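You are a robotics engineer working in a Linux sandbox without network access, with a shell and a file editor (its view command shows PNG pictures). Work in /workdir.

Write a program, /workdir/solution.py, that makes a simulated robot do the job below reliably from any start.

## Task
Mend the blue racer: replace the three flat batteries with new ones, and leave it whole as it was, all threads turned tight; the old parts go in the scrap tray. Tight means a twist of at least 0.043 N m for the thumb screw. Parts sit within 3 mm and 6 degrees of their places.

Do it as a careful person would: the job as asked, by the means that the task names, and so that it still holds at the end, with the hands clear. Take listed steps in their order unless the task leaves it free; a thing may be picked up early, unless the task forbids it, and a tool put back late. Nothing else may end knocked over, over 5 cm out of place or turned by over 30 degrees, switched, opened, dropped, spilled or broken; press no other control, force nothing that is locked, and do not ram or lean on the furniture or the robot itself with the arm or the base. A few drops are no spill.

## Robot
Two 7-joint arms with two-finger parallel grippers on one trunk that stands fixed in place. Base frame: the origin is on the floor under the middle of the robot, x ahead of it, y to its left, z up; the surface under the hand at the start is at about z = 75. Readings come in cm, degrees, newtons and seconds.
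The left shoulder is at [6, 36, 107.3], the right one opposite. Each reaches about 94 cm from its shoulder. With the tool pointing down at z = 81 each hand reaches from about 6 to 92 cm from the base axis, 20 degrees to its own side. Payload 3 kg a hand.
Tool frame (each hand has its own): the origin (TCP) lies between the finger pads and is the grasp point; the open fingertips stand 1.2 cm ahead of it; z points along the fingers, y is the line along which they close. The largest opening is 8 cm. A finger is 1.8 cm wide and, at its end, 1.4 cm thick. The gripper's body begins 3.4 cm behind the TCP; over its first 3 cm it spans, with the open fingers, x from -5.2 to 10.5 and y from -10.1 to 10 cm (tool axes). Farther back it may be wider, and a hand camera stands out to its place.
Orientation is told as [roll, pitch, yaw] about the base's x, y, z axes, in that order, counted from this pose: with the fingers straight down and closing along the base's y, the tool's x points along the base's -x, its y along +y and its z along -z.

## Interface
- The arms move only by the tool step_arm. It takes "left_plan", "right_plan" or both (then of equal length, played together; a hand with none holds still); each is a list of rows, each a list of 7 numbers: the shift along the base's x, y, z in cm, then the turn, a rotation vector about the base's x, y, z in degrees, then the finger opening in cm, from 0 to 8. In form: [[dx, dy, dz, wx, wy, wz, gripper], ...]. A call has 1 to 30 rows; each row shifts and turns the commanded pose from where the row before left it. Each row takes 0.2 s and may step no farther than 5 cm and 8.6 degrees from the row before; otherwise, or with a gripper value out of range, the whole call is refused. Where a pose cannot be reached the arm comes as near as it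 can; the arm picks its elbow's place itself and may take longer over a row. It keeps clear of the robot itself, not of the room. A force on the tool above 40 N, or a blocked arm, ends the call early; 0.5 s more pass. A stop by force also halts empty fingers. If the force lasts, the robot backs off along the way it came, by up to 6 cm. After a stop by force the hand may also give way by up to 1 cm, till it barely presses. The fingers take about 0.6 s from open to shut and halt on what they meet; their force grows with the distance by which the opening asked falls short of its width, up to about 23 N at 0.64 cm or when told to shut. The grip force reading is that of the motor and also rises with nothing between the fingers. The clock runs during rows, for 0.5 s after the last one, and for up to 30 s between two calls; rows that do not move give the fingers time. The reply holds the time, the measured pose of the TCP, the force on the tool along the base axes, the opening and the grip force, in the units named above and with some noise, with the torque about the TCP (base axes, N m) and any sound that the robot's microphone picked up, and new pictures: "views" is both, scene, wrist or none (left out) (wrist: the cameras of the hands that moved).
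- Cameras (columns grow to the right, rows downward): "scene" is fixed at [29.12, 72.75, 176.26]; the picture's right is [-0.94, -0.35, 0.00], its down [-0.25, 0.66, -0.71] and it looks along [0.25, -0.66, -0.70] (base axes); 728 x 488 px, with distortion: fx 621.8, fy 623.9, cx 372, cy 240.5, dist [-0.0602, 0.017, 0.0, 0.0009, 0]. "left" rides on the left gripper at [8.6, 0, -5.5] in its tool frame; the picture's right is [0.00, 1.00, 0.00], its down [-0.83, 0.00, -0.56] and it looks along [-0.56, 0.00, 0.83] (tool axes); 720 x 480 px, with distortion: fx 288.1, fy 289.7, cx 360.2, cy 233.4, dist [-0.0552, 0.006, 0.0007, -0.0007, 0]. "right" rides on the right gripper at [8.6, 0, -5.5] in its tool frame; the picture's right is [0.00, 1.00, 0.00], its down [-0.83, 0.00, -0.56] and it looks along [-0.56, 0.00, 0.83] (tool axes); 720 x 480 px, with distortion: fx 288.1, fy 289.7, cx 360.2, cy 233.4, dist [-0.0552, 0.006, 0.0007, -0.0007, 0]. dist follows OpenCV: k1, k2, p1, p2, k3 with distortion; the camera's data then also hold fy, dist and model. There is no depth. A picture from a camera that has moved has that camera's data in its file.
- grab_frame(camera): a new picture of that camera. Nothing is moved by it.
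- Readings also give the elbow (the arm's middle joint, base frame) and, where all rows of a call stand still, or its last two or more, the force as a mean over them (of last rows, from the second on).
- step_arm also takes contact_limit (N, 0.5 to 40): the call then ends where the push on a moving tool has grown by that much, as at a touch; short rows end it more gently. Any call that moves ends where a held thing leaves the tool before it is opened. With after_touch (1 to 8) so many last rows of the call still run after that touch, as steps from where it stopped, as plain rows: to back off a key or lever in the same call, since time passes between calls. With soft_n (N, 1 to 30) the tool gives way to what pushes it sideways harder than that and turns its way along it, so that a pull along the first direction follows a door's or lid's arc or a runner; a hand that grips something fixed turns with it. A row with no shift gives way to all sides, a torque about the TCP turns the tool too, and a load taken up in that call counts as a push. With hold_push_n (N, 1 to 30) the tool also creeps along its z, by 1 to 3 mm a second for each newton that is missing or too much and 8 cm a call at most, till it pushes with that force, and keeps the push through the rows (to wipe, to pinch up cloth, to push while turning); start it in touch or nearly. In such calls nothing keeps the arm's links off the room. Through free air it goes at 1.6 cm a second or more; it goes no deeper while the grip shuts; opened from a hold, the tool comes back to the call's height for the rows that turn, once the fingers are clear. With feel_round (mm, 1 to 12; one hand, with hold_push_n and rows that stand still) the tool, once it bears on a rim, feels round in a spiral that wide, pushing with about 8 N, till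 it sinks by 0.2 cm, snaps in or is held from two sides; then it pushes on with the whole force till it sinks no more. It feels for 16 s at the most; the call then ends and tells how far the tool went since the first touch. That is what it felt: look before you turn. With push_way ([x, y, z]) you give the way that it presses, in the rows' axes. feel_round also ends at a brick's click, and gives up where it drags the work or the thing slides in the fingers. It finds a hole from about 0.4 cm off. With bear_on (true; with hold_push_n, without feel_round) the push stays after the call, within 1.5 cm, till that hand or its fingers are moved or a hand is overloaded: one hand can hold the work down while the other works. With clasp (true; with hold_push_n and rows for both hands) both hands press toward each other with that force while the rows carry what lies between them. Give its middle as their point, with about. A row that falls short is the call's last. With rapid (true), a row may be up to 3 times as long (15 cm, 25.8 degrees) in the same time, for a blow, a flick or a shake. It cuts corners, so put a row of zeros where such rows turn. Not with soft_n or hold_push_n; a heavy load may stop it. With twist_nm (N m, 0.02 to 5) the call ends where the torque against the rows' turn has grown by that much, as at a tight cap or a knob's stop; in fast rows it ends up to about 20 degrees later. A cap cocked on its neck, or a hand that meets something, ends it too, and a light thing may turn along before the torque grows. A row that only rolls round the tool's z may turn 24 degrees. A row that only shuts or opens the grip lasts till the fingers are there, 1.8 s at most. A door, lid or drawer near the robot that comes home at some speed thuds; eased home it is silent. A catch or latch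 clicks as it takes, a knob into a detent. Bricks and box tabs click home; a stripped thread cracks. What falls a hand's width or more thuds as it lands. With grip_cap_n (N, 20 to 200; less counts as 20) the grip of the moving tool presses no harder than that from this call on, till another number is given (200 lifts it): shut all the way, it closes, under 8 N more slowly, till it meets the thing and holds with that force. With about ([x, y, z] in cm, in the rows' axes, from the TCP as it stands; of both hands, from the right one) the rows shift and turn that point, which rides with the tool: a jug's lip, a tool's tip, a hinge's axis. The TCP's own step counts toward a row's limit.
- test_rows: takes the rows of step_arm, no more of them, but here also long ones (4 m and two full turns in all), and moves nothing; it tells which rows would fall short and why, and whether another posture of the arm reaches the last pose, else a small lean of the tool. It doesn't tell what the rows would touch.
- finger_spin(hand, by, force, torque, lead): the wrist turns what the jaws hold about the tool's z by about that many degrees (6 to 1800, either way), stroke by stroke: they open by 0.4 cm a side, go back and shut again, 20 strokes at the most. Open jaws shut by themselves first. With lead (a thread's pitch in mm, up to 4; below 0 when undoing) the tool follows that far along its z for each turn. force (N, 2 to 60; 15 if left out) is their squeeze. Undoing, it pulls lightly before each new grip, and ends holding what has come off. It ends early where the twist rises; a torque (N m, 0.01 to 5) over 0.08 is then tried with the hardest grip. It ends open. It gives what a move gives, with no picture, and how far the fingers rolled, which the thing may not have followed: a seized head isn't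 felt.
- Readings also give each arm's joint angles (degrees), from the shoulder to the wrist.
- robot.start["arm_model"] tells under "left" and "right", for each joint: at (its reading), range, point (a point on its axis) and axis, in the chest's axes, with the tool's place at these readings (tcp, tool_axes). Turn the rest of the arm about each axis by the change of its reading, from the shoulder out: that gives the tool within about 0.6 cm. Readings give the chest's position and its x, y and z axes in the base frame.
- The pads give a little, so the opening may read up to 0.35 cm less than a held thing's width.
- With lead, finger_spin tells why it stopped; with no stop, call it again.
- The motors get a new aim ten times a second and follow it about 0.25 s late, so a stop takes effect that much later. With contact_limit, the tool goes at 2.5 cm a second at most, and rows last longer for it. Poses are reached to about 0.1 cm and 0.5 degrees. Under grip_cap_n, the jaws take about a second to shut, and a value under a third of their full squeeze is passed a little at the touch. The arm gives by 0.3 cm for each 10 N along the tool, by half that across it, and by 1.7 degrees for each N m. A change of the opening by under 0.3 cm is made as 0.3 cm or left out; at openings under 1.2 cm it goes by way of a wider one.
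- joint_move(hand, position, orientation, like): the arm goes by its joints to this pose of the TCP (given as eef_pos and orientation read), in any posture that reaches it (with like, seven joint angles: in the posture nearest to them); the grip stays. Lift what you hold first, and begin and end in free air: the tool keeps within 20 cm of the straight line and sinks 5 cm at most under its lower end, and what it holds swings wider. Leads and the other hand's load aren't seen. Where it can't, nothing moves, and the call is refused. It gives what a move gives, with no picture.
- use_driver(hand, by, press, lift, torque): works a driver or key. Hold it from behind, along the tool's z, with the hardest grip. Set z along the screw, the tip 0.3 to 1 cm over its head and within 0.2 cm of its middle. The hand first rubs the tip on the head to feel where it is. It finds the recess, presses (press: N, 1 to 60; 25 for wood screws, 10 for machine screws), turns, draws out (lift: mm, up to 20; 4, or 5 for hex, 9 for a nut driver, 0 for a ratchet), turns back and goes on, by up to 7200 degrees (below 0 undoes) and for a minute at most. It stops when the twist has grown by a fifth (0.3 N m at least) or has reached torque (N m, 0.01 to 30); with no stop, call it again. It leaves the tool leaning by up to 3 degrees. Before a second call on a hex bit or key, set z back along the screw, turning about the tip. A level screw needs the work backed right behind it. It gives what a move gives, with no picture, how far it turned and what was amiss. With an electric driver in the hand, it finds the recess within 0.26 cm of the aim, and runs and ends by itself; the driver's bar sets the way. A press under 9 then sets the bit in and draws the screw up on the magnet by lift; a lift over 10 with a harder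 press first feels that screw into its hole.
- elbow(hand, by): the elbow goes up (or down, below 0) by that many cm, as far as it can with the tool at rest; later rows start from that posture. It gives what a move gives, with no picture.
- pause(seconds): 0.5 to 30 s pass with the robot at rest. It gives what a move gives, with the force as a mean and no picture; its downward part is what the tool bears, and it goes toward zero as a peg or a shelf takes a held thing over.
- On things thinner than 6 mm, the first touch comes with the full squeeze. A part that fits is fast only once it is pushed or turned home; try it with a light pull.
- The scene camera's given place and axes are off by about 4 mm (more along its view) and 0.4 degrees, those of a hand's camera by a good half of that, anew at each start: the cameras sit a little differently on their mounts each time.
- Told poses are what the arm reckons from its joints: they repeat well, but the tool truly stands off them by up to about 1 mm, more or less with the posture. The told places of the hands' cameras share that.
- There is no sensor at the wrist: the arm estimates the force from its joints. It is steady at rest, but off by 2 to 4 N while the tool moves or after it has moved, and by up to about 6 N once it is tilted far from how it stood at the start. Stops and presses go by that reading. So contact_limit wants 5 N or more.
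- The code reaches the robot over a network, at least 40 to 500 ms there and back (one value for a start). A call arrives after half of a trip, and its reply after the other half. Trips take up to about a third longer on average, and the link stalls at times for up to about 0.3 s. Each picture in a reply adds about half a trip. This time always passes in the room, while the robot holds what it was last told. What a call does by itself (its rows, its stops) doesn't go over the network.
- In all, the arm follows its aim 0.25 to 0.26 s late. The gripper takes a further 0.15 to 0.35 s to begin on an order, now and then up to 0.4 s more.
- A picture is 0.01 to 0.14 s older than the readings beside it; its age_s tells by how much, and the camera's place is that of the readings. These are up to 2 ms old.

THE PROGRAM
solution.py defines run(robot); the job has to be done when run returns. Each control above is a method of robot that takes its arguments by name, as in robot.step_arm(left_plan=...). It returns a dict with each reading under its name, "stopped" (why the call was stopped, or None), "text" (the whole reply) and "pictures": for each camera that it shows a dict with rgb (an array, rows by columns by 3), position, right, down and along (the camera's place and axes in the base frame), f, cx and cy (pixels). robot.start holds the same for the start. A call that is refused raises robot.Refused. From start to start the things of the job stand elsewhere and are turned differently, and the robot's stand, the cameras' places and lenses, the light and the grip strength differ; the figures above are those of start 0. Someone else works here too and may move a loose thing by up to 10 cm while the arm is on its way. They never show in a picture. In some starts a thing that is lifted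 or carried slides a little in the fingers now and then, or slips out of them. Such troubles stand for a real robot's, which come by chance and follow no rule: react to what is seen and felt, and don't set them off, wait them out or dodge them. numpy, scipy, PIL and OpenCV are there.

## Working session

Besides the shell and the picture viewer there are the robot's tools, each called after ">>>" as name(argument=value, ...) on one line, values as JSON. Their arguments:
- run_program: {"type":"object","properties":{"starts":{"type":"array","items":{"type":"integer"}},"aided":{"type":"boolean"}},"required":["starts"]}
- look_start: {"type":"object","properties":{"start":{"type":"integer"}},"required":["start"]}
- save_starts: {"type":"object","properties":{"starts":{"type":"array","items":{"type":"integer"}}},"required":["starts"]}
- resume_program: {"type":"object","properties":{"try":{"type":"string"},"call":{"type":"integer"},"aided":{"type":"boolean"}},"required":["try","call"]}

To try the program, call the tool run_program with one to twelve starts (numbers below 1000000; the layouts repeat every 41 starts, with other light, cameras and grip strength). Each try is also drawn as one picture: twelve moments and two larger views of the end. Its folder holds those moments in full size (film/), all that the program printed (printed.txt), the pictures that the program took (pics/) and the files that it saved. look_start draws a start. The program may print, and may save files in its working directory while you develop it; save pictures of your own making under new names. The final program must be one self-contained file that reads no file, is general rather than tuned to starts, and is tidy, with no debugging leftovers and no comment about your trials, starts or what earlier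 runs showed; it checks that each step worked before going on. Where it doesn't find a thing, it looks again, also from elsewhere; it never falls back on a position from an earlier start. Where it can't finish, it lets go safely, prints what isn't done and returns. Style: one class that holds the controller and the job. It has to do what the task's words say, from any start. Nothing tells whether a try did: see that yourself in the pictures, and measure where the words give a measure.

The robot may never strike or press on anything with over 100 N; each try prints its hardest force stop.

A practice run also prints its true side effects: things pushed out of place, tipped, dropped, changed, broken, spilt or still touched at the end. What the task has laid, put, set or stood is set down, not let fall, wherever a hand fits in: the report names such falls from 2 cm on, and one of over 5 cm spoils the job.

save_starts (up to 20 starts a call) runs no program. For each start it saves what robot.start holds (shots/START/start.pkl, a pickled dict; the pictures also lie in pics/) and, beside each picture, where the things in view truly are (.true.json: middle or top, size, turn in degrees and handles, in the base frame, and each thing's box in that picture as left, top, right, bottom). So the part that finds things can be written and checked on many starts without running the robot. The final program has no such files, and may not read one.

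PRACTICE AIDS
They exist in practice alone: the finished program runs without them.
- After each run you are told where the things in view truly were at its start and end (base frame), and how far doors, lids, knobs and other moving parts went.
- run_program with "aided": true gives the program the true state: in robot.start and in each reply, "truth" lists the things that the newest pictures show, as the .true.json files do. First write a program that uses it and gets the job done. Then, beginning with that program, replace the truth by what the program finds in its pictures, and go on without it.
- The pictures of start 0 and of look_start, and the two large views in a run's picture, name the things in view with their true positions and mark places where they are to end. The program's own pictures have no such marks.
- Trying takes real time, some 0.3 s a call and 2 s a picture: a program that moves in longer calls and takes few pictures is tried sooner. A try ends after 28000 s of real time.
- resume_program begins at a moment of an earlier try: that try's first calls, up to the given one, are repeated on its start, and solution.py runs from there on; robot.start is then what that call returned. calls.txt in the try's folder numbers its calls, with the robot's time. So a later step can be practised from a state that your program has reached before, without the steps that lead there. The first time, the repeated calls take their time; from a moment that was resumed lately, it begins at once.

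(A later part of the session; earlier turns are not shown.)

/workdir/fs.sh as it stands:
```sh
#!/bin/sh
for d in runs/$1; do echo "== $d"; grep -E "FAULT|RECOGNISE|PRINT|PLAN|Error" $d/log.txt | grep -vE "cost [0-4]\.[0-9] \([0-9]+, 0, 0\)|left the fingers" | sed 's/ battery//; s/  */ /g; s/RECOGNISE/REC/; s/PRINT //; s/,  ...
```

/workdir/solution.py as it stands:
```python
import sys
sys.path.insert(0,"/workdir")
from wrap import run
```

```bash
cd /workdir; ./fs.sh '032*'
```

```text
== runs/032_start13
 REC scrap tray 35 0.85 [21,8,-5,0,1] err [-0.0,0.0,-0.01]
FAULT flat [73.0,1.7,87.43]
 REC flat 6 0.00 0 err 0 TRUE [[6,3,1]]
 REC flat 19 0.64 [6,3,1,-33,0] err [-0.0,0.0,0.05]
FAULT flat [73.5,4.3,87.47]
 REC flat 6 0.84 [21,10,-6,0,-2] err [-0.0,0.0,-0.01]
 REC flat 6 0.00 0 err 0 TRUE [[10,2,1]]
 REC flat 19 0.72 [10,2,1,8,1] err [-0.0,0.0,0.08]
FAULT flat [72.0,12.7,78.61]
FAULT new [76.9,-12.1,87.42]
 REC new 19 0.79 [-7,2,1,38,1] err [-0.0,0.1,-0.01]
FAULT new [69.2,-24.6,86.19]
 REC new 19 0.93 [-19,9,-6,-90,0] err [0.0,-0.0,0.11]
FAULT new [73.1,-20.8,87.38]
 REC new 19 1.02 [-21,6,-5,-100,13] err [0.0,0.0,0.06]
 PLAN new right [71.8,-28.5,78.7,79.9,0.0] cost 23.2 (90,0,0)
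FAULT new [71.8,-28.6,85.57]
 REC new 19 0.96 [-21,6,-6,-95,13] err [0.0,-0.0,0.02]
 PLAN new right [72.3,-28.5,78.6,85.0,0.0] cost 30.6 (90,0,0)
 REC new 19 1.04 [5,12,-6,-178,-2] err [-0.0,-0.0,-0.06]
FAULT cover [78.2,-8.0,85.0]
c665 cover does not go into its place
c788 cover does not go into its place
 PLAN cover right [81.2,-28.9,77.9,89.7,-16.0] cost 5.2 (0,0,0)
c802 cover is not where it was
 REC cover 19 0.87 [-20,-3,-6,0,0] err [0.0,0.0,-0.03]
 PLAN cover right [81.3,-28.4,77.7,89.8,0.0] cost 16.3 (0,0,0)
c938 The racer is mended.
== runs/032_start7
 REC scrap tray 35 0.74 [21,8,-5,0,1] err [0.0,0.0,0.14]
FAULT cover [66.2,-18.7,86.67]
 REC cover 19 0.92 [-20,-3,-6,1,0] err [0.0,0.0,-0.0]
FAULT flat [56.3,15.9,87.48]
 REC flat 6 0.73 [14,11,-6,-111,-1] err [-0.0,0.0,0.21]
 PLAN flat left [51.9,16.1,77.9,-176.4,40.0] cost 26.7 (0,0,25)
c217 hand does not get to its place
 PLAN flat left [52.0,16.1,77.9,3.7,-36.0] cost 28.7 (0,0,25)
c228 hand does not get to its place
 PLAN flat left [50.8,16.6,77.9,2.6,28.0] cost 27.8 (0,-1.6,25)
c236 hand met something on its way
 PLAN flat left [52.3,16.0,78.0,-176.7,24.0] cost 23.9 (0,0,25)
c247 fingers do not get round flat
 REC flat 6 0.01 [17,10,-6,-105,-4] err [1.1,2.8,0.26] TRUE [[14,11,-6]]
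 REC flat 19 0.50 [14,11,-6,-110,-4] err [0.0,-0.0,0.05]
 REC flat 7 0.45 [14,11,-6,-111,0] err [-0.0,-0.0,0.14]
 REC flat 19 0.26 [14,11,-6,-111,-3] err [-0.0,-0.0,0.13]
 REC flat 7 0.51 [14,11,-6,-111,-1] err [-0.0,-0.0,0.07]
 REC flat 19 0.62 [14,11,-6,-110,2] err [0.0,-0.1,0.14]
 REC flat 7 0.49 [14,11,-6,-111,-1] err [-0.0,-0.0,0.11]
 REC flat 19 0.13 [10,-21,-7,-180,0] err [32.3,-4.6,-0.56] TRUE [[14,11,-6]]
 REC flat 19 0.14 [9,-21,-6,-161,19] err [31.6,-5.2,0.09] TRUE [[14,11,-6]]
 REC flat 19 0.27 [27,6,-6,-88,-4] err [4.7,12.9,0.29] TRUE [[14,11,-6]]
 REC flat 7 0.16 [27,5,-6,-97,18] err [5.6,12.3,0.09] TRUE [[14,11,-6]]
 REC flat 19 0.00 0 err 0 TRUE [[14,11,-6]]
 REC flat 19 0.10 [-15,9,-5,-90,-1] err [1.6,-29.5,0.87] TRUE [[14,11,-6]]
 REC flat 19 0.30 [2,2,0,10,14] err [8.9,-12.2,5.74] TRUE [[14,11,-6]]
 REC flat 7 0.22 [11,1,0,92,-2] err [9.7,-2.9,5.6] TRUE [[14,11,-6]]
 REC flat 19 0.48 [-26,10,-6,98,-10] err [0.8,-40.2,0.22] TRUE [[14,11,-6]]
 REC flat 7 0.36 [-26,10,-6,87,18] err [0.6,-39.8,-0.29] TRUE [[14,11,-6]]
 REC flat 19 0.20 [-26,8,-6,-95,-5] err [3.0,-39.9,-0.02] TRUE [[14,11,-6]]
 REC flat 7 0.03 [-26,7,-5,-90,1] err [3.3,-40.4,1.21] TRUE [[14,11,-6]]
 PLAN flat right [51.0,16.7,77.9,184.1,0.0] cost 35.2 (0,-1.6,25)
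c455 hand does not get to its place
 PLAN flat right [52.3,16.2,77.9,3.8,2.0] cost 37.8 (0,0,25)
c463 fingers do not get round flat
c465 GAVE UP step keeps going wrong
FAULT flat [55.9,17.5,87.5]
 REC flat 6 0.00 0 err 0 TRUE [[13,6,-5],[14,12,-6]]
 REC flat 19 0.99 [14,12,-6,-112,-5] err [-0.0,-0.0,0.29]
 PLAN flat left [50.0,16.3,78.0,2.5,0.0] cost 16.1 (0,-1.6,25)
c507 hand met something on its way
 PLAN flat left [50.3,16.2,78.0,-179.1,0.0] cost 35.8 (0,-1.6,25)
c512 hand met something on its way
 PLAN flat right [50.0,16.3,78.0,182.0,0.0] cost 17.4 (0,-1.6,25)
```

```bash
cd /workdir && ls && cat cfg.json; cat build.sh; cat p1.py
```

```text
__pycache__
aided.py
build.sh
cases.py
cfg.json
data.py
dev.py
ed.py
faults.py
final.py
fitlib.py
fs.sh
head.py
j7.py
mont.py
p1.py
p1_old.py
p2.py
p2_old.py
pics
runs
shots
show.py
slide.py
sm.sh
solution.py
start0
t1.py
t2.py
t3.py
t4.py
t5.py
t6.py
t7.py
t8.py
t9.py
tab.py
v
vis.py
wrap.py
{"go_on":true,"faults":{"seed":3,"p":{"screw":0.0,"cover":0.9,"flat":0.9,"new":0.9}}}
#!/bin/sh
cd /workdir; cat p1.py p2.py > final.py; python3 -c "import final" || exit 1
if [ "$1" = final ]; then cp final.py solution.py; else printf 'import sys\nsys.path.insert(0,"/workdir")\nfrom wrap import run\n' > solution.py; fi
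"""Changes the three batteries of the blue racer.

Lengths are in cm, angles in degrees and forces in newtons. A frame is a 4 x 4 pose.
A stance of a hand is [x, y, z, yaw, tilt]. In the hand's frame z points away from the
fingertips, y is the line along which they close, and the camera sits on the -x side.
In the car's frame the origin is the middle of the battery bay, level with the upturned
chassis; x runs from the screw to the switch and y toward the screw's stand.
"""
from collections import namedtuple
from itertools import product
from types import SimpleNamespace

import cv2
import numpy as np
from scipy.optimize import least_squares
from scipy.spatial.transform import Rotation


# ---------------------------------------------------------------------------- geometry

def pose(at=(0, 0, 0), yaw=0, tilt=0):
    """The frame at a point, tilted about its y axis and then turned about the vertical."""
    cy, ct = np.cos(np.radians([yaw, tilt]))
    sy, st = np.sin(np.radians([yaw, tilt]))
    return np.array([[cy * ct, -sy, cy * st, at[0]], [sy * ct, cy, sy * st, at[1]],
                     [-st, 0, ct, at[2]], [0, 0, 0, 1]])


def frame_of(stance):
    return pose(stance[:3], *stance[3:])


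def stance_of(frame):
    angles = np.arctan2([-frame[0, 1], -frame[2, 0]], [frame[1, 1], frame[2, 2]])
    return np.r_[frame[:3, 3], np.degrees(angles)]


def place(frame, points):
    return np.asarray(points, float) @ frame[:3, :3].T + frame[:3, 3]


def within(frame, other):
    """The other frame as it is seen from the first."""
    return np.linalg.inv(frame) @ other


def nudge(frame, change, axes):
    """Shifts a frame, and turns it about its own origin, along the given axes."""
    moved = frame.copy()
    moved[:3, 3] += axes @ change[:3]
    moved[:3, :3] = cv2.Rodrigues(axes @ np.radians(change[3:6]))[0] @ frame[:3, :3]
    return moved


def grid(xs, ys, zs):
    return np.array(list(product(xs, ys, zs)), float)


def slab(half_x, half_y, low, high, radius=0, at=(0, 0)):
    """The corners of an upright block with rounded edges."""
    arc = np.radians(np.arange(0, 91, 15))
    corner = np.c_[half_x - radius * (1 - np.cos(arc)), half_y - radius * (1 - np.sin(arc))]
    points = [[*(p * [sx, sy] + at), z] for p in corner
              for sx, sy, z in product((1, -1), (1, -1), (low, high))]
    return np.unique(np.round(points, 4), axis=0)


def disc(radius, low, high, at=(0, 0)):
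    return slab(radius, radius, low, high, radius, at)


def rod(radius, start, end):
    """A cylinder along x."""
    return disc(radius, start, end)[:, ::-1]


def ring(*radii):
    """Level shifts in eight directions, for each of the radii."""
    return [radius * np.array([np.cos(way), np.sin(way), 0]) for radius in radii
            for way in np.radians([0, 180, 90, 270, 45, 225, 135, 315])]


def distance(frame, other):
    return np.linalg.norm(frame[:3, 3] - other[:3, 3])


def intrusion(obstacles, points, margin):
    """How deep the deepest of the points is in one of the blocks."""
    frames, halves = obstacles
    local = frames[..., :3] @ points.T + frames[..., 3:]
    inside = (halves + margin - abs(local[:, :2])).min(1)
    return max(np.minimum(inside, -local[:, 2]).max(), 0)


# ------------------------------------------------------------------------------ vision

# Colours, as weights on the logarithms of red, green and blue, and the step of an edge.
WARM, ORANGE, RED, PINK, LIGHT = np.float32(
    [[.5, .5, -1], [1, 0, -1], [1, -1, 0], [1, -2, 1], [.33, .34, .33]])
CONTRAST = 0.2
RIM_POINTS = 72


def mounted(view, mount):
    """Corrects the told place of a view's camera by a shift and a turn in its own axes."""
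    view.at = view.told_at + mount[:3] @ view.told_axes
    view.axes = cv2.Rodrigues(np.radians(mount[3:6]))[0] @ view.told_axes
    return view


def project(view, points):
    ray = (np.asarray(points, float) - view.at) @ view.axes.T
    depth = np.maximum(ray[..., 2], 1e-3)
    x, y = np.clip(ray[..., 0] / depth, -2, 2), np.clip(ray[..., 1] / depth, -2, 2)
    k1, k2, p1, p2, k3 = view.distortion
    r = x * x + y * y
    gain = 1 + r * (k1 + r * (k2 + r * k3))
    return view.centre + view.focal * np.stack(
        [x * gain + 2 * p1 * x * y + p2 * (r + 2 * x * x),
         y * gain + 2 * p2 * x * y + p1 * (r + 2 * y * y)], -1)


def hide(view, points):
    """Marks the part of a view that a convex shape covers."""
    hull = cv2.convexHull(project(view, points).round().astype(np.int32))
    cv2.fillConvexPoly(view.clear, hull, 0)
    cv2.polylines(view.clear, [hull], True, 0, 6)


def shade(view, colour):
    """The view as an image of one colour."""
    if tuple(colour) not in view.shades:
        view.shades[tuple(colour)] = view.log @ colour
    return view.shades[tuple(colour)]


def without(view, points):
    """A copy of a view in which a convex shape hides what lies behind it."""
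    masked = SimpleNamespace(**{**vars(view), "clear": view.clear.copy()})
    hide(masked, points)
    return masked


def sample(image, pixels):
    table = pixels.astype(np.float32).reshape(-1, pixels.shape[-2], 2)
    return cv2.remap(image, table, None, cv2.INTER_LINEAR).reshape(pixels.shape[:-1])


def rim(flat, count):
    """Evenly spread points round the convex hull of flat points, as weights on those
    points, with the outward normal at each."""
    order = cv2.convexHull(flat.astype(np.float32), returnPoints=False)[:, 0]
    sides = flat[np.roll(order, -1)] - flat[order]
    lengths = np.linalg.norm(sides, axis=1)
    ends = np.cumsum(lengths)
    run = (np.arange(count) + .5) / count * ends[-1]
    side = np.searchsorted(ends, run)
    back = (ends[side] - run) / lengths[side]
    weights = np.zeros((count, len(flat)))
    weights[np.arange(count), order[side]] = back
    weights[np.arange(count), np.roll(order, -1)[side]] = 1 - back
    return weights, sides[side, ::-1] * [1, -1] / lengths[side, None]


def outline(view, frame, shape, axes):
    """The pixels in clear sight on a convex shape's outline, their outward normals, and
    how they move with the shape."""
    points = place(frame, shape)
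    ray = (points - view.at) @ view.axes.T
    if ray[:, 2].min() < 1:
        return None
    weights, normals = rim(ray[:, :2] / ray[:, 2:], RIM_POINTS)
    points = weights @ points
    pixels = project(view, points)
    seen = sample(view.clear, pixels) > 0
    if seen.sum() < 12:
        return None
    ways = [*axes.T, *(np.cross(np.radians(axis), points - frame[:3, 3]) for axis in axes.T)]
    motion = np.stack([project(view, points + .01 * way) - pixels for way in ways], -1) * 100
    return pixels[seen], normals[seen], motion[seen]


def fit(views, parts, frame, slack, span=0, axes=None):
    """Moves a model until its outlines lie on the edges in the views.

    Each part is a convex shape with the colour in which it stands out. The slack is the
    doubt in each shift and turn; the span is how far to try level shifts first. Returns
    the frame, the share of the outlines in sight that was found (its match), and how many
    whole outlines that is worth (its support).
    """
    if axes is None:
        axes = pose(yaw=stance_of(frame)[3])[:3, :3]
    pairs = [(view, shape, shade(view, colour)) for view in views for shape, colour in parts]

    def outlines(at):
        traced = [(outline(view, at, shape, axes), image) for view, shape, image in pairs]
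        return [(*line, image) for line, image in traced if line]

    if span:
        steps = np.linspace(-span, span, 2 * int(min(span / .07, 15)) + 1)
        shifts = grid(steps, steps if slack[1] > .05 else [0], [0])
        score = -1e-3 * np.linalg.norm(shifts, axis=1)
        for pixels, normals, motion, image in outlines(frame):
            moved = pixels + np.einsum("nij,sj->sni", motion[..., :3], shifts)
            rise = sample(image, moved - 2.5 * normals) - sample(image, moved + 2.5 * normals)
            score += np.tanh(rise / (2 * CONTRAST)).sum(1)
        frame = nudge(frame, np.r_[shifts[score.argmax()], 0, 0, 0], axes)
    # The seventh unknown is by how many pixels the outlines look swollen.
    change, stiffness = np.zeros(7), np.r_[np.maximum(slack, 1e-4), .7] ** -2
    for reach in (7, 5, 4, 3, 3, 3):
        lines = outlines(nudge(frame, change, axes))
        if not lines:
            return SimpleNamespace(frame=frame, match=0.0, support=0.0)
        across = np.arange(-reach - 1.5, reach + 1.6, .25)
        offsets, slopes, gaps, weights = across[6:-6], [], [], []
        for pixels, normals, motion, image in lines:
            cut = sample(image, pixels[:, None] + normals[:, None] * (across + change[6])[:, None])
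            rise = cut[:, :-12] - cut[:, 12:]
            best = (rise * np.exp(-.5 * (offsets / reach) ** 2)).argmax(1)
            top = rise[np.arange(len(best)), best]
            peak = (rise - .6 * top[:, None]).clip(0) * (abs(offsets - offsets[best, None]) < 2.1)
            gaps.append(peak @ offsets / (peak.sum(1) + 1e-9))
            weights.append((top / CONTRAST - .3).clip(0, 1))
            slopes.append(np.c_[np.einsum("ni,nij->nj", normals, motion), np.ones(len(best))])
        slopes, gaps, weights = map(np.concatenate, (slopes, gaps, weights))
        step = np.zeros(7)
        for _ in range(4):
            trust = slopes.T * weights / (1 + ((gaps - slopes @ step) * 4 / reach) ** 2) ** 2 / 4
            step = np.linalg.solve(trust @ slopes + np.diag(stiffness),
                                   trust @ gaps - stiffness * change)
        change += step
    hits = (weights > .3) & (abs(gaps - slopes @ step) < 1.3)
    return SimpleNamespace(frame=nudge(frame, change, axes), match=hits.mean(),
                           support=(hits - .35).sum() / RIM_POINTS / .65)


def band(views, frame, colour):
    """How much more of a colour a battery shows at its plus end than along its barrel."""
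    points, steps = place(frame, grid(np.linspace(-2, 2, 13), (-.3, 0, .3), [.2])), []
    for view in views:
        pixels = project(view, points)
        if sample(view.clear, pixels)[15:].all():
            values = sample(shade(view, colour), pixels)
            steps.append(np.median(values[-6:]) - np.median(values[15:27]))
    return np.median(steps) if steps else 0


def sweep(views, parts, tilt, middle, half, heights, yaws, cell, count):
    """The likeliest frames of a model that lies at one of the heights, anywhere within
    half of the middle, judged on the views as laid flat on a map of square cells."""
    shapes = [place(pose(tilt=tilt), shape) for shape, _ in parts]
    size, pad = int(half / cell), int(np.abs(np.concatenate(shapes)).max() * 1.5 / cell) + 1
    steps = np.arange(-size, size + 1) * cell
    ground = np.stack(np.meshgrid(middle[0] + steps, middle[1] + steps, 0, indexing="ij"), -1)
    ways = np.radians(np.arange(8) * 22.5)
    ways = np.round(2.5 * np.c_[np.cos(ways), np.sin(ways)]).astype(int)
    width, found = len(steps), []
    for height in heights:
        fields = []
        for shape, (_, colour) in zip(shapes, parts):
            field, seen = np.zeros((8, width, width), np.float32), 0
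            for view in views:
                pixels = project(view, ground[:, :, 0] + UP * (height + shape[:, 2].mean()))
                flat = cv2.blur(sample(shade(view, colour), pixels), (2, 2))
                clear = cv2.erode(sample(view.clear, pixels), np.ones((7, 7)), borderValue=0)
                for layer, way in zip(field, ways):
                    rise = np.roll(flat, way, (0, 1)) - np.roll(flat, -way, (0, 1))
                    layer += clear * np.tanh(rise / (2 * CONTRAST))
                seen = seen + clear
            field = np.pad(field / np.maximum(seen, min(2, len(views))), [(0,), (pad,), (pad,)])
            fields.append([*field, *-field])
        scores = np.zeros((len(yaws), width, width), np.float32)
        for score, yaw in zip(scores, yaws):
            for shape, field in zip(shapes, fields):
                flat = place(pose(yaw=yaw), shape)[:, :2]
                weights, normals = rim(flat, 32)
                layers = np.round(np.arctan2(normals[:, 1], normals[:, 0]) * 8 / np.pi)
                for (i, j), layer in zip((weights @ flat / cell).round().astype(int) + pad, layers):
                    score += field[int(layer)][i:i + width, j:j + width]
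        best = scores.max(0)
        peaks = np.argwhere(best == cv2.dilate(best, np.ones((9, 9))))
        for i, j in peaks[np.argsort(-best[tuple(peaks.T)])[:count]]:
            at = ground[i, j, 0] + UP * height
            found.append((best[i, j], pose(at, yaws[scores[:, i, j].argmax()], tilt)))
    frames = []
    for _, frame in sorted(found, key=lambda entry: -entry[0]):
        if all(distance(frame, other) > 9 * cell for other in frames):
            frames.append(frame)
    return frames[:count]
```

```bash
cd /workdir && sed -n 1,520p p2.py
```

```text
# ----------------------------------------------------------------- the jig and the parts

UP = np.array([0.0, 0.0, 1.0])
TABLE_HEIGHT = 75.0

# Heights and places in the car's frame.
TABLE, BOARD, WHEEL_TOP = -8.1, -6.7, 1.2
LOW_SUPPORTS, HIGH_SUPPORTS = (TABLE, -7.4, BOARD, -6.1, -5.4), (-.8, 0, .6, 1.2)
THREAD, STAND = (-5.9, 0), (-10.5, 11.25)
STAND_TOP = -5.5
SLOTS = (0, -2.5, 2.5)
CLIPS = [pose((x, 8.92, -5.4), -90) for x in (-16.7, -20.5, -24.3)]
COVER_SEAT = pose((0, 0, .5))
SCREW_TIGHT, SCREW_LOOSE, SCREW_STOOD = .965, 1.385, -4.825

# The marks by which the car and its board are known.
BODY = (slab(12.5, 5.6, -3, 0, 2.5), -ORANGE)
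MAT = (slab(5.85, 3.6, -6.55, -6.55, 0, (-20.75, 8.9)), -ORANGE)
SWITCH = (slab(.22, .3, 0, .33, 0, (9.92, 0)), RED)
SEATED_HEAD = (disc(.77, SCREW_TIGHT - .425, SCREW_TIGHT + .425, THREAD), WARM)
STAND_HOLE = (disc(.25, STAND_TOP, STAND_TOP, STAND), -LIGHT)
TAB_HOLE = (disc(.25, .3, .3, THREAD), -LIGHT)
THREAD_HOLE = (disc(.21, 0, 0, THREAD), -LIGHT)

# Blocks that a hand has to stay above: x, y, half sizes, top.
LEAFLET = [(-22, -25, 22, 12.5 - 1.5 * k, top) for k, top in enumerate((-4, 0, 4, 20))]
JIG = [(0, 0, 99, 99, TABLE), (0, 2.8, 26.9, 12.4, BOARD), (0, 0, 12.5, 5.6, 0), *LEAFLET,
       (*STAND, 1.5, 1.5, STAND_TOP), (-20.5, 8.9, 5.3, 2.2, -5.4),
       (-6.8, 0, .9, 6.8, -3.6), (11.15, 0, .9, 6.8, -3.6),
       (-13.8, 0, 1.2, 2, -.9), (13.8, 0, 1.2, 2, -.9),
       *[(7.3 * i, 4.8 * j, 2.5, .95, WHEEL_TOP) for i in (1, -1) for j in (1, -1)],
       *[(2.9 * i, 6.2 * j, 1, .75, -.9) for i in (1, -1) for j in (1, -1)]]

# A grip holds a width, with the thing's middle so far up the pads (the bite), under a tilt
# of the hand up to a limit. The hand may be turned on the thing, set off along it, and skew
# to it, which the pads put right as they shut.
Grip = namedtuple("Grip", "width bite tilt turn along skew cost", defaults=(0, 0, 0, 0))
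END_GRIP = Grip(4.8, -.47, 40, turn=90)
SIDE_GRIPS = [Grip(1.4, .4, 44, 0, along, skew, 4 + 2 * abs(along) + .3 * abs(skew))
              for along, skew in product((0, 1.6, -1.6), (0, 25, -25))]

# A loose thing has its origin in its middle. Its looks are the models under which it may
# show, its lies the tilts at which it may come to rest, and its rests (x, y, yaw, tilt)
# free places on the board.
HEAD, SHANK = disc(.77, -.425, .425), disc(.2, -1.575, -.9)
SCREW = dict(
    name="the thumb screw", rolls=False, lies=(90, 180), leans=(0,), cell=.13, turns=range(0, 360, 20),
    looks=[[(HEAD, WARM), (SHANK, colour)] for colour in (-ORANGE, LIGHT)],
    grips=[Grip(1.47, .15, 56)],
    rests=[(x, 12.2, 90, tilt) for x in (1.5, 7.5, 13.5) for tilt in (90, 114)])
LID, TAB = slab(4.95, 2.95, -.5, .58, .4), slab(.95, .8, -.5, -.2, .2, THREAD)
COVER = dict(
    name="the cover", rolls=False, lies=(0,), leans=(0, 15, -15), cell=.25, turns=range(0, 360, 8),
    looks=[[(LID, colour), (TAB, colour)] for colour in (-ORANGE, LIGHT)],
    grips=[Grip(5.85, .25, 40)],
    rests=[(-20.7, -3, 0, 0), (21.2, -3.4, 0, 0), (21.2, -3.4, 180, 0)])
BARREL, PLUS_END = rod(.7, -2.38, 2.38), rod(.7, 1.18, 2.38)
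CELL = dict(
    rolls=True, lies=(0,), leans=(0, 20, -20, 42, -42), cell=.15, turns=range(0, 180, 10),
    grips=[END_GRIP, *SIDE_GRIPS],
    rests=[(x, y, yaw, 0) for x, y in ((-21.5, -3), (21.5, -3), (5, 11.5))
           for yaw in range(0, 360, 45)])
FLAT_CELL = dict(CELL, name="a flat battery", band=LIGHT,
                 looks=[[(BARREL, colour)] for colour in (LIGHT, -ORANGE, -PINK)])
NEW_CELL = dict(CELL, name="a new battery", band=RED,
                looks=[[(BARREL, ORANGE), (PLUS_END, RED)]])
TRAY = dict(
    name="the scrap tray", rolls=False, lies=(0,), leans=(0,), cell=.3, turns=range(0, 180, 8),
    looks=[[(np.r_[slab(5.25, 4.25, 1.5, 1.5, .8), slab(5.1, 4.1, -1.5, -1.5, .8)], PINK)]])
TRAY_WALLS = [(0, 4.1, 5.1, .3, 1.5), (0, -4.1, 5.1, .3, 1.5),
              (5.1, 0, .3, 4.1, 1.5), (-5.1, 0, .3, 4.1, 1.5)]
TRAY_LANES = [pose((0, y, z + rise), yaw + half_turn)
              for y, z, yaw in ((-2.1, -.4, 0), (0, -.4, 0), (2.1, -.4, 0), (0, 0, 45), (0, 0, -45))
              for rise, half_turn in product((0, .6, 1.2), (0, 180))]


def plus_mark(slot, side):
    return slab(.56, .56, -.8, -.8, 0, (slot, 1.04 * side)), RED


def upright(hole, height):
    return [pose((*hole, height), yaw) for yaw in range(0, 360, 15)]


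def hull_of(thing):
    return np.concatenate([shape for shape, _ in thing.looks[0]])


def height_at_rest(thing, tilt):
    return -place(pose(tilt=tilt), thing.looks[0][0][0])[:, 2].min()


# --------------------------------------------------------------------------- the robot

SIDE = {"left": 1, "right": -1}
OTHER = {"left": "right", "right": "left"}
FINGERTIP = 1.2
SQUEEZE = 22
PALM = np.r_[grid((-1.7, 1.7), np.linspace(-10, 10, 15), [3.4]),
             grid((-3.2, 3.2), np.linspace(-10, 10, 15), [6]),
             grid((2.8, 4, 5.25), (-1.6, 0, 1.6), [3.4]),
             grid((-10.7, -8.8, -7), (-1.9, 0, 1.9), [4.4])]
FINGER = np.r_[grid((-.9, -.3, .3, .9), np.linspace(0, 1.45, 4), [-FINGERTIP]),
               grid((-.9, .9), [1.5], [.8]), grid((-1.1, 1.1), (.9, 2.3, 3.3), [3.5])]
# Costs of a grip, and scores of a sighting.
EASY, HOPELESS = 25, 110
DOUBTFUL, SURE = .15, .55


def fingers(opening):
    finger = FINGER + [0, opening / 2, 0]
    return [finger, finger * [1, -1, 1]]


def wrist_roll(hand, stance):
    """About how far the last joint stands from the middle of its range."""
    bearing = np.degrees(np.arctan2(36 - SIDE[hand] * stance[1], stance[0] - 6))
    return bearing + SIDE[hand] * stance[3] + 45


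def wound(hand, stance, roll=0):
    """The same stance, with the yaw that brings the last joint nearest to the roll."""
    turns = np.round((roll - wrist_roll(hand, stance)) / 360)
    return stance + np.array([0, 0, 0, 360 * turns * SIDE[hand], 0])


def reach_left(hand, frame):
    """How much farther the arm could stretch at this frame of its hand."""
    wrist = frame[:3, 3] + 20.7 * frame[:3, 2] - [6, 36 * SIDE[hand], 107.3]
    along = wrist @ frame[:3, 2]
    return 71.9 - np.hypot(np.linalg.norm(wrist - along * frame[:3, 2]) - 8.8, along)


def raised(stance, height):
    return stance + np.array([0, 0, height, 0, 0])


def ranked(thing, goals, obstacles):
    """The goals with their costs for crowding and for height, the best first."""
    shape = np.concatenate([hull_of(thing) * scale for scale in (0, .5, 1)])
    costs = np.array([60 * intrusion(obstacles, place(goal, shape), .3) + 8 * goal[2, 3]
                      for goal in goals])
    return [(costs[k] - costs.min(), goals[k]) for k in costs.argsort()]


def tilts(most):
    return [tilt for tilt in (0, 2, -2, *range(4, 60, 4), *range(-4, -60, -4)) if abs(tilt) <= most]


class BatteryChange:
    """The controller and the job. A step that goes wrong raises RuntimeError and is begun
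    anew; what cannot be found or done at all raises LookupError."""

    def __init__(self, robot):
        self.robot = robot
        self.reading = robot.start
        self.hand = None
        self.opening = {hand: 8.0 for hand in SIDE}
        self.mount = {hand: np.zeros(6) for hand in SIDE}
        self.offset = {hand: np.zeros(3) for hand in SIDE}
        self.first_views = []
        self.car = self.screw = self.cover = self.tray = self.held = None
        self.things, self.flat, self.new = [], [], []
        self.head_height, self.tight_height = SCREW_TIGHT + .425, None
        self.plus = {}
        self.misses = []

    # ------------------------------------------------------------------------- moving

    def tool(self, hand=None):
        hand = hand or self.hand
        frame = pose(self.reading[hand + "_eef_pos"] + self.offset[hand])
        turn = Rotation.from_euler("xyz", self.reading[hand + "_orientation"], degrees=True)
        frame[:3, :3] = turn.as_matrix()
        return frame

    def stance(self, hand=None):
        hand = hand or self.hand
        return wound(hand, stance_of(self.tool(hand)), self.reading[hand + "_joint angles"][6] + 45)

    def move(self, change=(0, 0, 0, 0, 0), opening=None, step=3.0, hand=None, wait=1, **options):
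        """Sets the fingers, then changes the stance. Tells whether the move was stopped."""
        hand, change = hand or self.hand, np.array(change, float)
        change[3:] *= abs(change[3:]) > .45
        start, spin = self.stance(hand), not change[[0, 1, 2, 4]].any()
        count = int(np.ceil(max(np.linalg.norm(change[:3]) / step,
                                np.hypot(*change[3:]) / (24 if spin else 7.5)) - 1e-9))
        frames = [frame_of(start + change * (k + 1) / count) for k in range(count)]
        askew = abs(self.tool(hand)[2, 1]) > np.radians(.45) and not spin
        frames.insert(0, self.tool(hand) if askew else frame_of(start))
        rows = [[*(after[:3, 3].round(2) - before[:3, 3].round(2)),
                 *Rotation.from_matrix(after[:3, :3] @ before[:3, :3].T).as_rotvec(degrees=True)]
                for before, after in zip(frames, frames[1:])] + [[0] * 6] * wait
        if opening not in (None, self.opening[hand]):
            self.opening[hand] = opening
            rows.insert(0, [0] * 6)
        if self.opening[hand] == 0:
            options["grip_cap_n"] = SQUEEZE
        for batch in np.array_split(np.c_[rows, [self.opening[hand]] * len(rows)],
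                                    (len(rows) + 29) // 30):
            self.reading = self.robot.step_arm(**{hand + "_plan": batch.tolist()}, **options)
            if self.reading["stopped"]:
                break
        if self.held and (self.reading[self.hand + "_width"] < self.held.width - .5
                          or "left the tool" in (self.reading["stopped"] or "")):
            lost, self.held = self.held, None
            lost.frame, lost.seen = self.tool() @ lost.grasp, False
            raise RuntimeError(f"{lost.name} left the fingers")
        return bool(self.reading["stopped"])

    def lift(self, height, step=2.0, **options):
        return self.move([0, 0, height, 0, 0], step=step, **options)

    def go(self, aim, hand=None, **options):
        """Goes straight to a stance, where nothing should be in the way."""
        if self.move(aim - self.stance(hand), hand=hand, **options):
            raise RuntimeError("the hand met something on its way")

    def settle(self, aim):
        for _ in range(4):
            error = aim - self.stance()
            if abs(error[:3]).max() < .035 and abs(error[3:]).max() < .6:
                return
            self.move(error * (1 if abs(error[:3]).max() > .15 else .75), contact_limit=8)
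        if (abs(aim - self.stance()) > [.3, .3, .3, 3, 3]).any():
            raise RuntimeError("the hand does not get to its place")

    def touch(self, depth, force=5, hand=None):
        """Goes down until the hand or what it holds bears on something."""
        return self.lift(-depth, step=.1, hand=hand, contact_limit=force)

    def travel(self, aim, opening=None):
        """Goes to above a stance, on a level that clears the car; a load goes low and slowly."""
        here, points = self.stance(), np.concatenate([PALM, *fingers(0)])
        level, step = self.car[2, 3] + 4.3, 3
        if self.held:
            points = np.r_[points, place(self.held.grasp, hull_of(self.held))]
            tops = [place(thing.frame, hull_of(thing))[:, 2].max() for thing in self.things
                    if thing.seen and thing is not self.held]
            level, step = max(self.car[2, 3] + WHEEL_TOP, *tops) + .8, 1.5
        level -= min(place(pose(tilt=tilt), points)[:, 2].min()
                     for tilt in np.linspace(here[4], aim[4], 5))
        if here[2] < level - .2:
            self.lift(level - here[2], step)
        self.go(raised(aim, max(level - aim[2], 0)), opening=opening, step=step)

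    def descend(self, aim):
        self.go(aim, step=.5, contact_limit=9)

    def is_twisted(self, hand, limit):
        return abs(self.reading[hand + "_joint angles"][2]) > limit

    def park(self, hand):
        """Takes a hand up and aside, where its arm can return to a plain posture."""
        here = self.stance(hand)
        self.lift(max(TABLE_HEIGHT + 22 - here[2], 0), hand=hand)
        self.move(np.array([48, 47 * SIDE[hand], TABLE_HEIGHT + 33, 0, 0]) - self.stance(hand),
                  step=4, hand=hand)
        if self.is_twisted(hand, 20):
            try:
                self.reading = self.robot.joint_move(
                    hand=hand, position=list(self.reading[hand + "_eef_pos"]),
                    orientation=[0, 0, 0], like=[-15, -20, 0, 130, 0, 70, -15])
            except self.robot.Refused as refusal:
                print(refusal)

    def use(self, hand):
        """Makes this the hand at work, with the other one out of its way."""
        if hand != self.hand:
            self.park(OTHER[hand])
            self.hand = hand
        if self.is_twisted(hand, 60):
            self.park(hand)

    # ------------------------------------------------------------------------- seeing

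    def look(self, hand=None, picture=None):
        """A view from a hand's camera, without the parts that the hand itself covers."""
        hand = hand or self.hand
        picture = picture or self.robot.grab_frame(camera=hand)["pictures"][hand]
        log = cv2.GaussianBlur(np.log(picture["rgb"].astype(np.float32) + 8), (0, 0), .7)
        view = mounted(SimpleNamespace(
            log=log, shades={}, clear=np.zeros(log.shape[:2], np.uint8),
            distortion=picture["dist"], told_at=picture["position"] + self.offset[hand],
            told_axes=np.array([picture["right"], picture["down"], picture["along"]]),
            focal=np.array([picture["f"], picture["fy"]]),
            centre=np.array([picture["cx"], picture["cy"]])), self.mount[hand])
        view.clear[6:-38, 6:-6] = 1
        for finger in fingers(self.reading[hand + "_width"]):
            pad = finger[finger[:, 2] < 1]
            hide(view, place(self.tool(hand), np.r_[pad, pad * [1, 1, 0] + .8 * UP]))
            hide(view, place(self.tool(hand), finger[finger[:, 2] > 0]))
        if self.held:
            self.see_grasp(view)
            hide(view, place(self.tool() @ self.held.grasp, hull_of(self.held)))
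        return view

    def look_round(self, point, height, yaws, back=0):
        """Views from above a point, with the hand turned to each yaw toward its inside."""
        views = []
        for yaw in yaws:
            turned = pose(point, yaw * SIDE[self.hand])
            aim = wound(self.hand, stance_of(turned @ pose((-back, 0, height))))
            inward = np.array([6, 36 * SIDE[self.hand]]) - aim[:2]
            aim[:2] += inward / np.linalg.norm(inward) * max(
                1 - reach_left(self.hand, frame_of(aim)), 0) * 1.1
            self.travel(aim)
            views.append(self.look())
        return views

    def see_grasp(self, view):
        """Follows how the held thing lies between the fingers."""
        thing, tool = self.held, self.tool()
        looks = thing.looks if thing.rolls else [thing.looks[0][:1]]
        found = max((fit([view], parts, tool @ thing.grasp, [.2, .02, .05, .3, 1, .3], .5,
                         tool[:3, :3]) for parts in looks), key=lambda each: each.match)
        if found.match > .55:
            thing.grasp = within(tool, found.frame)

    def see_car(self, views, marks):
        """Brings the car's frame up to date from marks near the work."""
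        found = fit(views, marks, self.car, [.3, .3, 0, 0, 0, 0], .4)
        if found.match < .45:
            return False
        self.car = found.frame
        return True

    def beside_car(self, views, height):
        """The views, less what the car hides of things at a height."""
        if height > self.car[2, 3] - 3:
            return views
        return [without(view, place(self.car, BODY[0])) for view in views]

    def see(self, thing, views, span):
        """Looks for a thing near where it is thought to be."""
        turn = 0 if thing is self.screw and self.is_upright() else 6
        views = self.beside_car(views, thing.frame[2, 3])
        found = max((fit(views, parts[:2 if turn and thing is not self.cover else 1], thing.frame,
                         [.6, .6, .03, 0, 0, turn], span) for parts in thing.looks),
                    key=lambda each: each.match)
        if found.match < .5 or not self.has_room(thing, found.frame):
            return False
        thing.frame = found.frame
        return True

    def is_upright(self):
        return self.screw.frame[2, 2] > .9

    def has_room(self, thing, frame):
        """Tells whether a thing could lie there, beside the others and on the jig."""
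        x, y, z = within(self.car, frame)[:3, 3]
        floor = -1 if abs(x) < 11.5 and abs(y) < 5 and z > -4 else TABLE
        if abs(x) < 26.9 and abs(y - 2.8) < 12.4:
            floor = max(floor, BOARD)
        return z > floor + .2 and not any(
            other.seen and other is not thing and other is not self.tray
            and other.name == thing.name and distance(other.frame, frame) < 1.1
            for other in self.things)

    def sightings(self, thing, views, middle, half):
        """The frames at which the outline of a thing shows about the middle."""
        areas = [(middle, half, LOW_SUPPORTS)]
        if abs(middle - self.car[:3, 3])[:2].max() < half + 8 and thing is not self.tray:
            areas.append((self.car[:3, 3], 13, HIGH_SUPPORTS))
        for (middle, half, supports), parts, tilt in product(areas, thing.looks, thing.lies):
            heights = self.car[2, 3] + height_at_rest(thing, tilt) + np.array(supports)
            masked = self.beside_car(views, heights[0])
            for frame in sweep(masked, parts[:1], tilt, middle, half, heights, thing.turns,
                               thing.cell, 8):
                found = max((fit(masked, parts[:1], frame @ pose(tilt=lean),
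                                 [.5, .5, .5, 0 if thing.rolls else 5, 8, 8], .4)
                             for lean in thing.leans), key=lambda each: each.support)
                if found.support > .3 and self.has_room(thing, found.frame):
                    yield masked, parts, found.frame

    def rate(self, thing, views, parts, frame):
        """How sure it is that the thing lies at a frame, and that this is no part of the
        place which has looked like it from the start."""
        def supports(some):
            return sorted(fit([view], parts[:1], frame, [.05] * 3 + [0] * 3).support
                          for view in some)

        score = np.mean(supports(views)[-3:])
        if thing.rolls:
            score += .4 * np.clip(band(views, frame, thing.band) / .4, -1, 1) - .3
        elif len(parts) > 1:
            score += .3 * fit(views, parts[1:], frame, [.1, .1, .1, 0, 0, 0]).match - .1
        homes = [other.home for other in self.things if other.name == thing.name]
        if thing is not self.tray and all(distance(home, frame) > 2 for home in homes):
            before = self.beside_car(self.first_views, frame[2, 3])
            score -= max(np.mean(supports(before)[-2:]) - .2, 0)
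        return score - .08 * sum(np.hypot(*(miss[:2] - frame[:2, 3])) < 3 for miss in self.misses)

    def recognise(self, thing, views, middle, half):
        """The likeliest frame of a thing anywhere about the middle, with its score."""
        best = SimpleNamespace(score=0, frame=None)
        for masked, parts, frame in self.sightings(thing, views, middle, half):
            for turned in (frame, frame @ pose(yaw=180)):
                score = self.rate(thing, masked, parts, turned)
                if score > best.score:
                    best = SimpleNamespace(score=score, frame=turned)
        return best

    def look_over(self, thing, spot, half):
        """Looks for a thing from all sides of a spot, given in the car's frame."""
        point = place(self.car, [*np.clip(spot, (-45, -5), (45, 16)), 0])
        if not self.held:
            self.use("left" if point[1] > 0 else "right")
            self.move(opening=8)
        views = self.look_round(point, 10, (60, -20, -100, -180))
        return self.recognise(thing, views, place(self.car, [*spot, 0]), half)

    def search(self, thing):
        """Looks where the thing was last, and then all over the table."""
        last, best = within(self.car, thing.frame)[:2, 3], SimpleNamespace(score=0)
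        spots = sorted(product((-44, -22, 0, 22, 44), (-5, 16)),
                       key=lambda spot: np.hypot(*(spot - last)))
        for spot in [last, *spots]:
            found = self.look_over(thing, spot, 19)
            if found.score > DOUBTFUL:
                there = within(self.car, found.frame)[:2, 3]
                if found.score < SURE or np.hypot(*(there - spot)) > 9:
                    found = self.look_over(thing, there, 7)
            best = max(best, found, key=lambda each: each.score)
            if best.score > SURE:
                break
        if best.score < DOUBTFUL:
            raise LookupError(f"{thing.name} is nowhere to be seen")
        thing.settled = distance(best.frame, thing.frame) < .7
        thing.frame, thing.seen = best.frame, True

    def find_car(self, views):
        """Finds the car roughly: two looks from different places have to agree."""
        guess, height = None, TABLE_HEIGHT - TABLE
        for y in (0, 0, 20, -20, 0, 0):
            frame = sweep(views, [BODY, MAT], 0, (65, 0), 50, [height], range(0, 360, 3), .4, 1)[0]
            self.car = fit(views, [BODY, MAT], frame, [1, 1, .3, 0, 0, 2], 1).frame
            if guess is not None and distance(guess, self.car) < 3:
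                return views
            point = (min(self.car[0, 3] - 6, 65), self.car[1, 3] - 4 + y, height)
            guess = self.car
            if not self.held:
                self.use("left" if point[1] > 0 else "right")
            views = self.look_round(point, 20, (35, -45), back=4)
        raise LookupError("the racer is nowhere to be seen")

    def calibrate(self):
        """Finds how the camera sits on the hand at work, from views of the hole in the
        stand, whose height is felt. Returns the views."""
        self.move(opening=3)
        views = self.look_round(place(self.car, (-2, 5, 0)), 13, (40, -70), back=2)
        self.car = fit(views[:1], [SEATED_HEAD, SWITCH, STAND_HOLE], self.car,
                       [1, 1, 0, 0, 0, 2], 1.2).frame
        views += self.look_round(place(self.car, (-5, 3, 0)), 7, (-180, -90, 0))
        hole = place(self.car, (*STAND, STAND_TOP))
        for turn, yaw in enumerate((55, -30, -120, -200)):
            aim = wound(self.hand, np.r_[hole + 5.5 * UP, yaw * SIDE[self.hand], 0])
            if turn == 0:
                self.travel(aim)
            self.descend(aim)
            views.append(self.look())
        sightings = [(view, fit([view], [STAND_HOLE], self.car, [1, 1, 0, 0, 0, 0], .9))
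                     for view in views]
        sightings = [(view, project(view, place(found.frame, (*STAND, STAND_TOP))))
                     for view, found in sightings if found.match > .6]
        if len(sightings) < 5:
            raise RuntimeError("the stand does not show")

        def adjust(hole, height_doubt):
            def errors(x):
                gaps = [project(mounted(view, x[:6]), hole + x[6:]) - pixel
                        for view, pixel in sightings]
                return np.r_[np.ravel(gaps), x[:6] / .6, x[8] / height_doubt]
            solved = least_squares(errors, np.zeros(9), loss="cauchy", x_scale=.1)
            if np.median(abs(solved.fun[:-7])) > .8:
                raise RuntimeError("the views of the stand do not agree")
            return solved.x[:6], hole + solved.x[6:]

        aim = wound(self.hand, np.r_[hole + FINGERTIP * UP, 0, 0])
        if reach_left(self.hand, frame_of(aim)) > 1:
            aim[:3] = adjust(hole, 2)[1] + FINGERTIP * UP
            self.go(raised(aim, 4.2), opening=0)
            self.descend(raised(aim, 1.2))
            if not self.touch(2.2):
                raise RuntimeError("the stand is not felt")
            hole = np.r_[aim[:2], self.stance()[2] - FINGERTIP]
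            self.lift(4)
        self.mount[self.hand], hole = adjust(hole, .01)
        views = [mounted(view, self.mount[self.hand]) for view in views]
        self.car[:3, 3] += hole - place(self.car, (*STAND, STAND_TOP))
        found = fit(views[:5], [SEATED_HEAD, SWITCH, STAND_HOLE], self.car, [.4, .4, 0, 0, 0, 2], .5)
        if found.match < .45:
            raise RuntimeError("the racer is not where it seemed to be")
        self.car = found.frame
        return views[:3]

    # ----------------------------------------------------------------------- planning

    def obstacles(self, but):
        """The blocks of the jig and of all loose things but one, for intrusion()."""
        blocks = [(self.car, block) for block in JIG]
        for thing in self.things:
            if thing.seen and thing is not but:
                level = frame_of(stance_of(thing.frame) * [1, 1, 1, 1, 0])
                points = place(within(level, thing.frame), hull_of(thing))
                low, high = points.min(0), points.max(0)
                own = [(*(low + high)[:2] / 2, *(high - low)[:2] / 2, high[2])]
                blocks += [(level, block) for block in (TRAY_WALLS if thing is self.tray else own)]
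        return (np.array([np.linalg.inv(frame @ pose((x, y, top)))[:3]
                          for frame, (x, y, _, _, top) in blocks]),
                np.array([block[2:4] for _, block in blocks])[..., None])

    def strain(self, hand, stance, opening, obstacles):
        """How awkward a stance is: by stretch, twist, lack of room and mishaps at it."""
        frame, roll = frame_of(stance), abs(wrist_roll(hand, stance))
        reach = reach_left(hand, frame)
        points = place(frame, np.concatenate([PALM - .3 * UP, *fingers(opening)]))
        mishaps = sum(np.linalg.norm((stance - miss) / [1.5, 1.5, 4, 20, 15]) < 1
                      for miss in self.misses)
        return (.02 * max(15 - reach, 0) + 60 * max(.4 - reach, 0) + .004 * roll + 15 * mishaps
```

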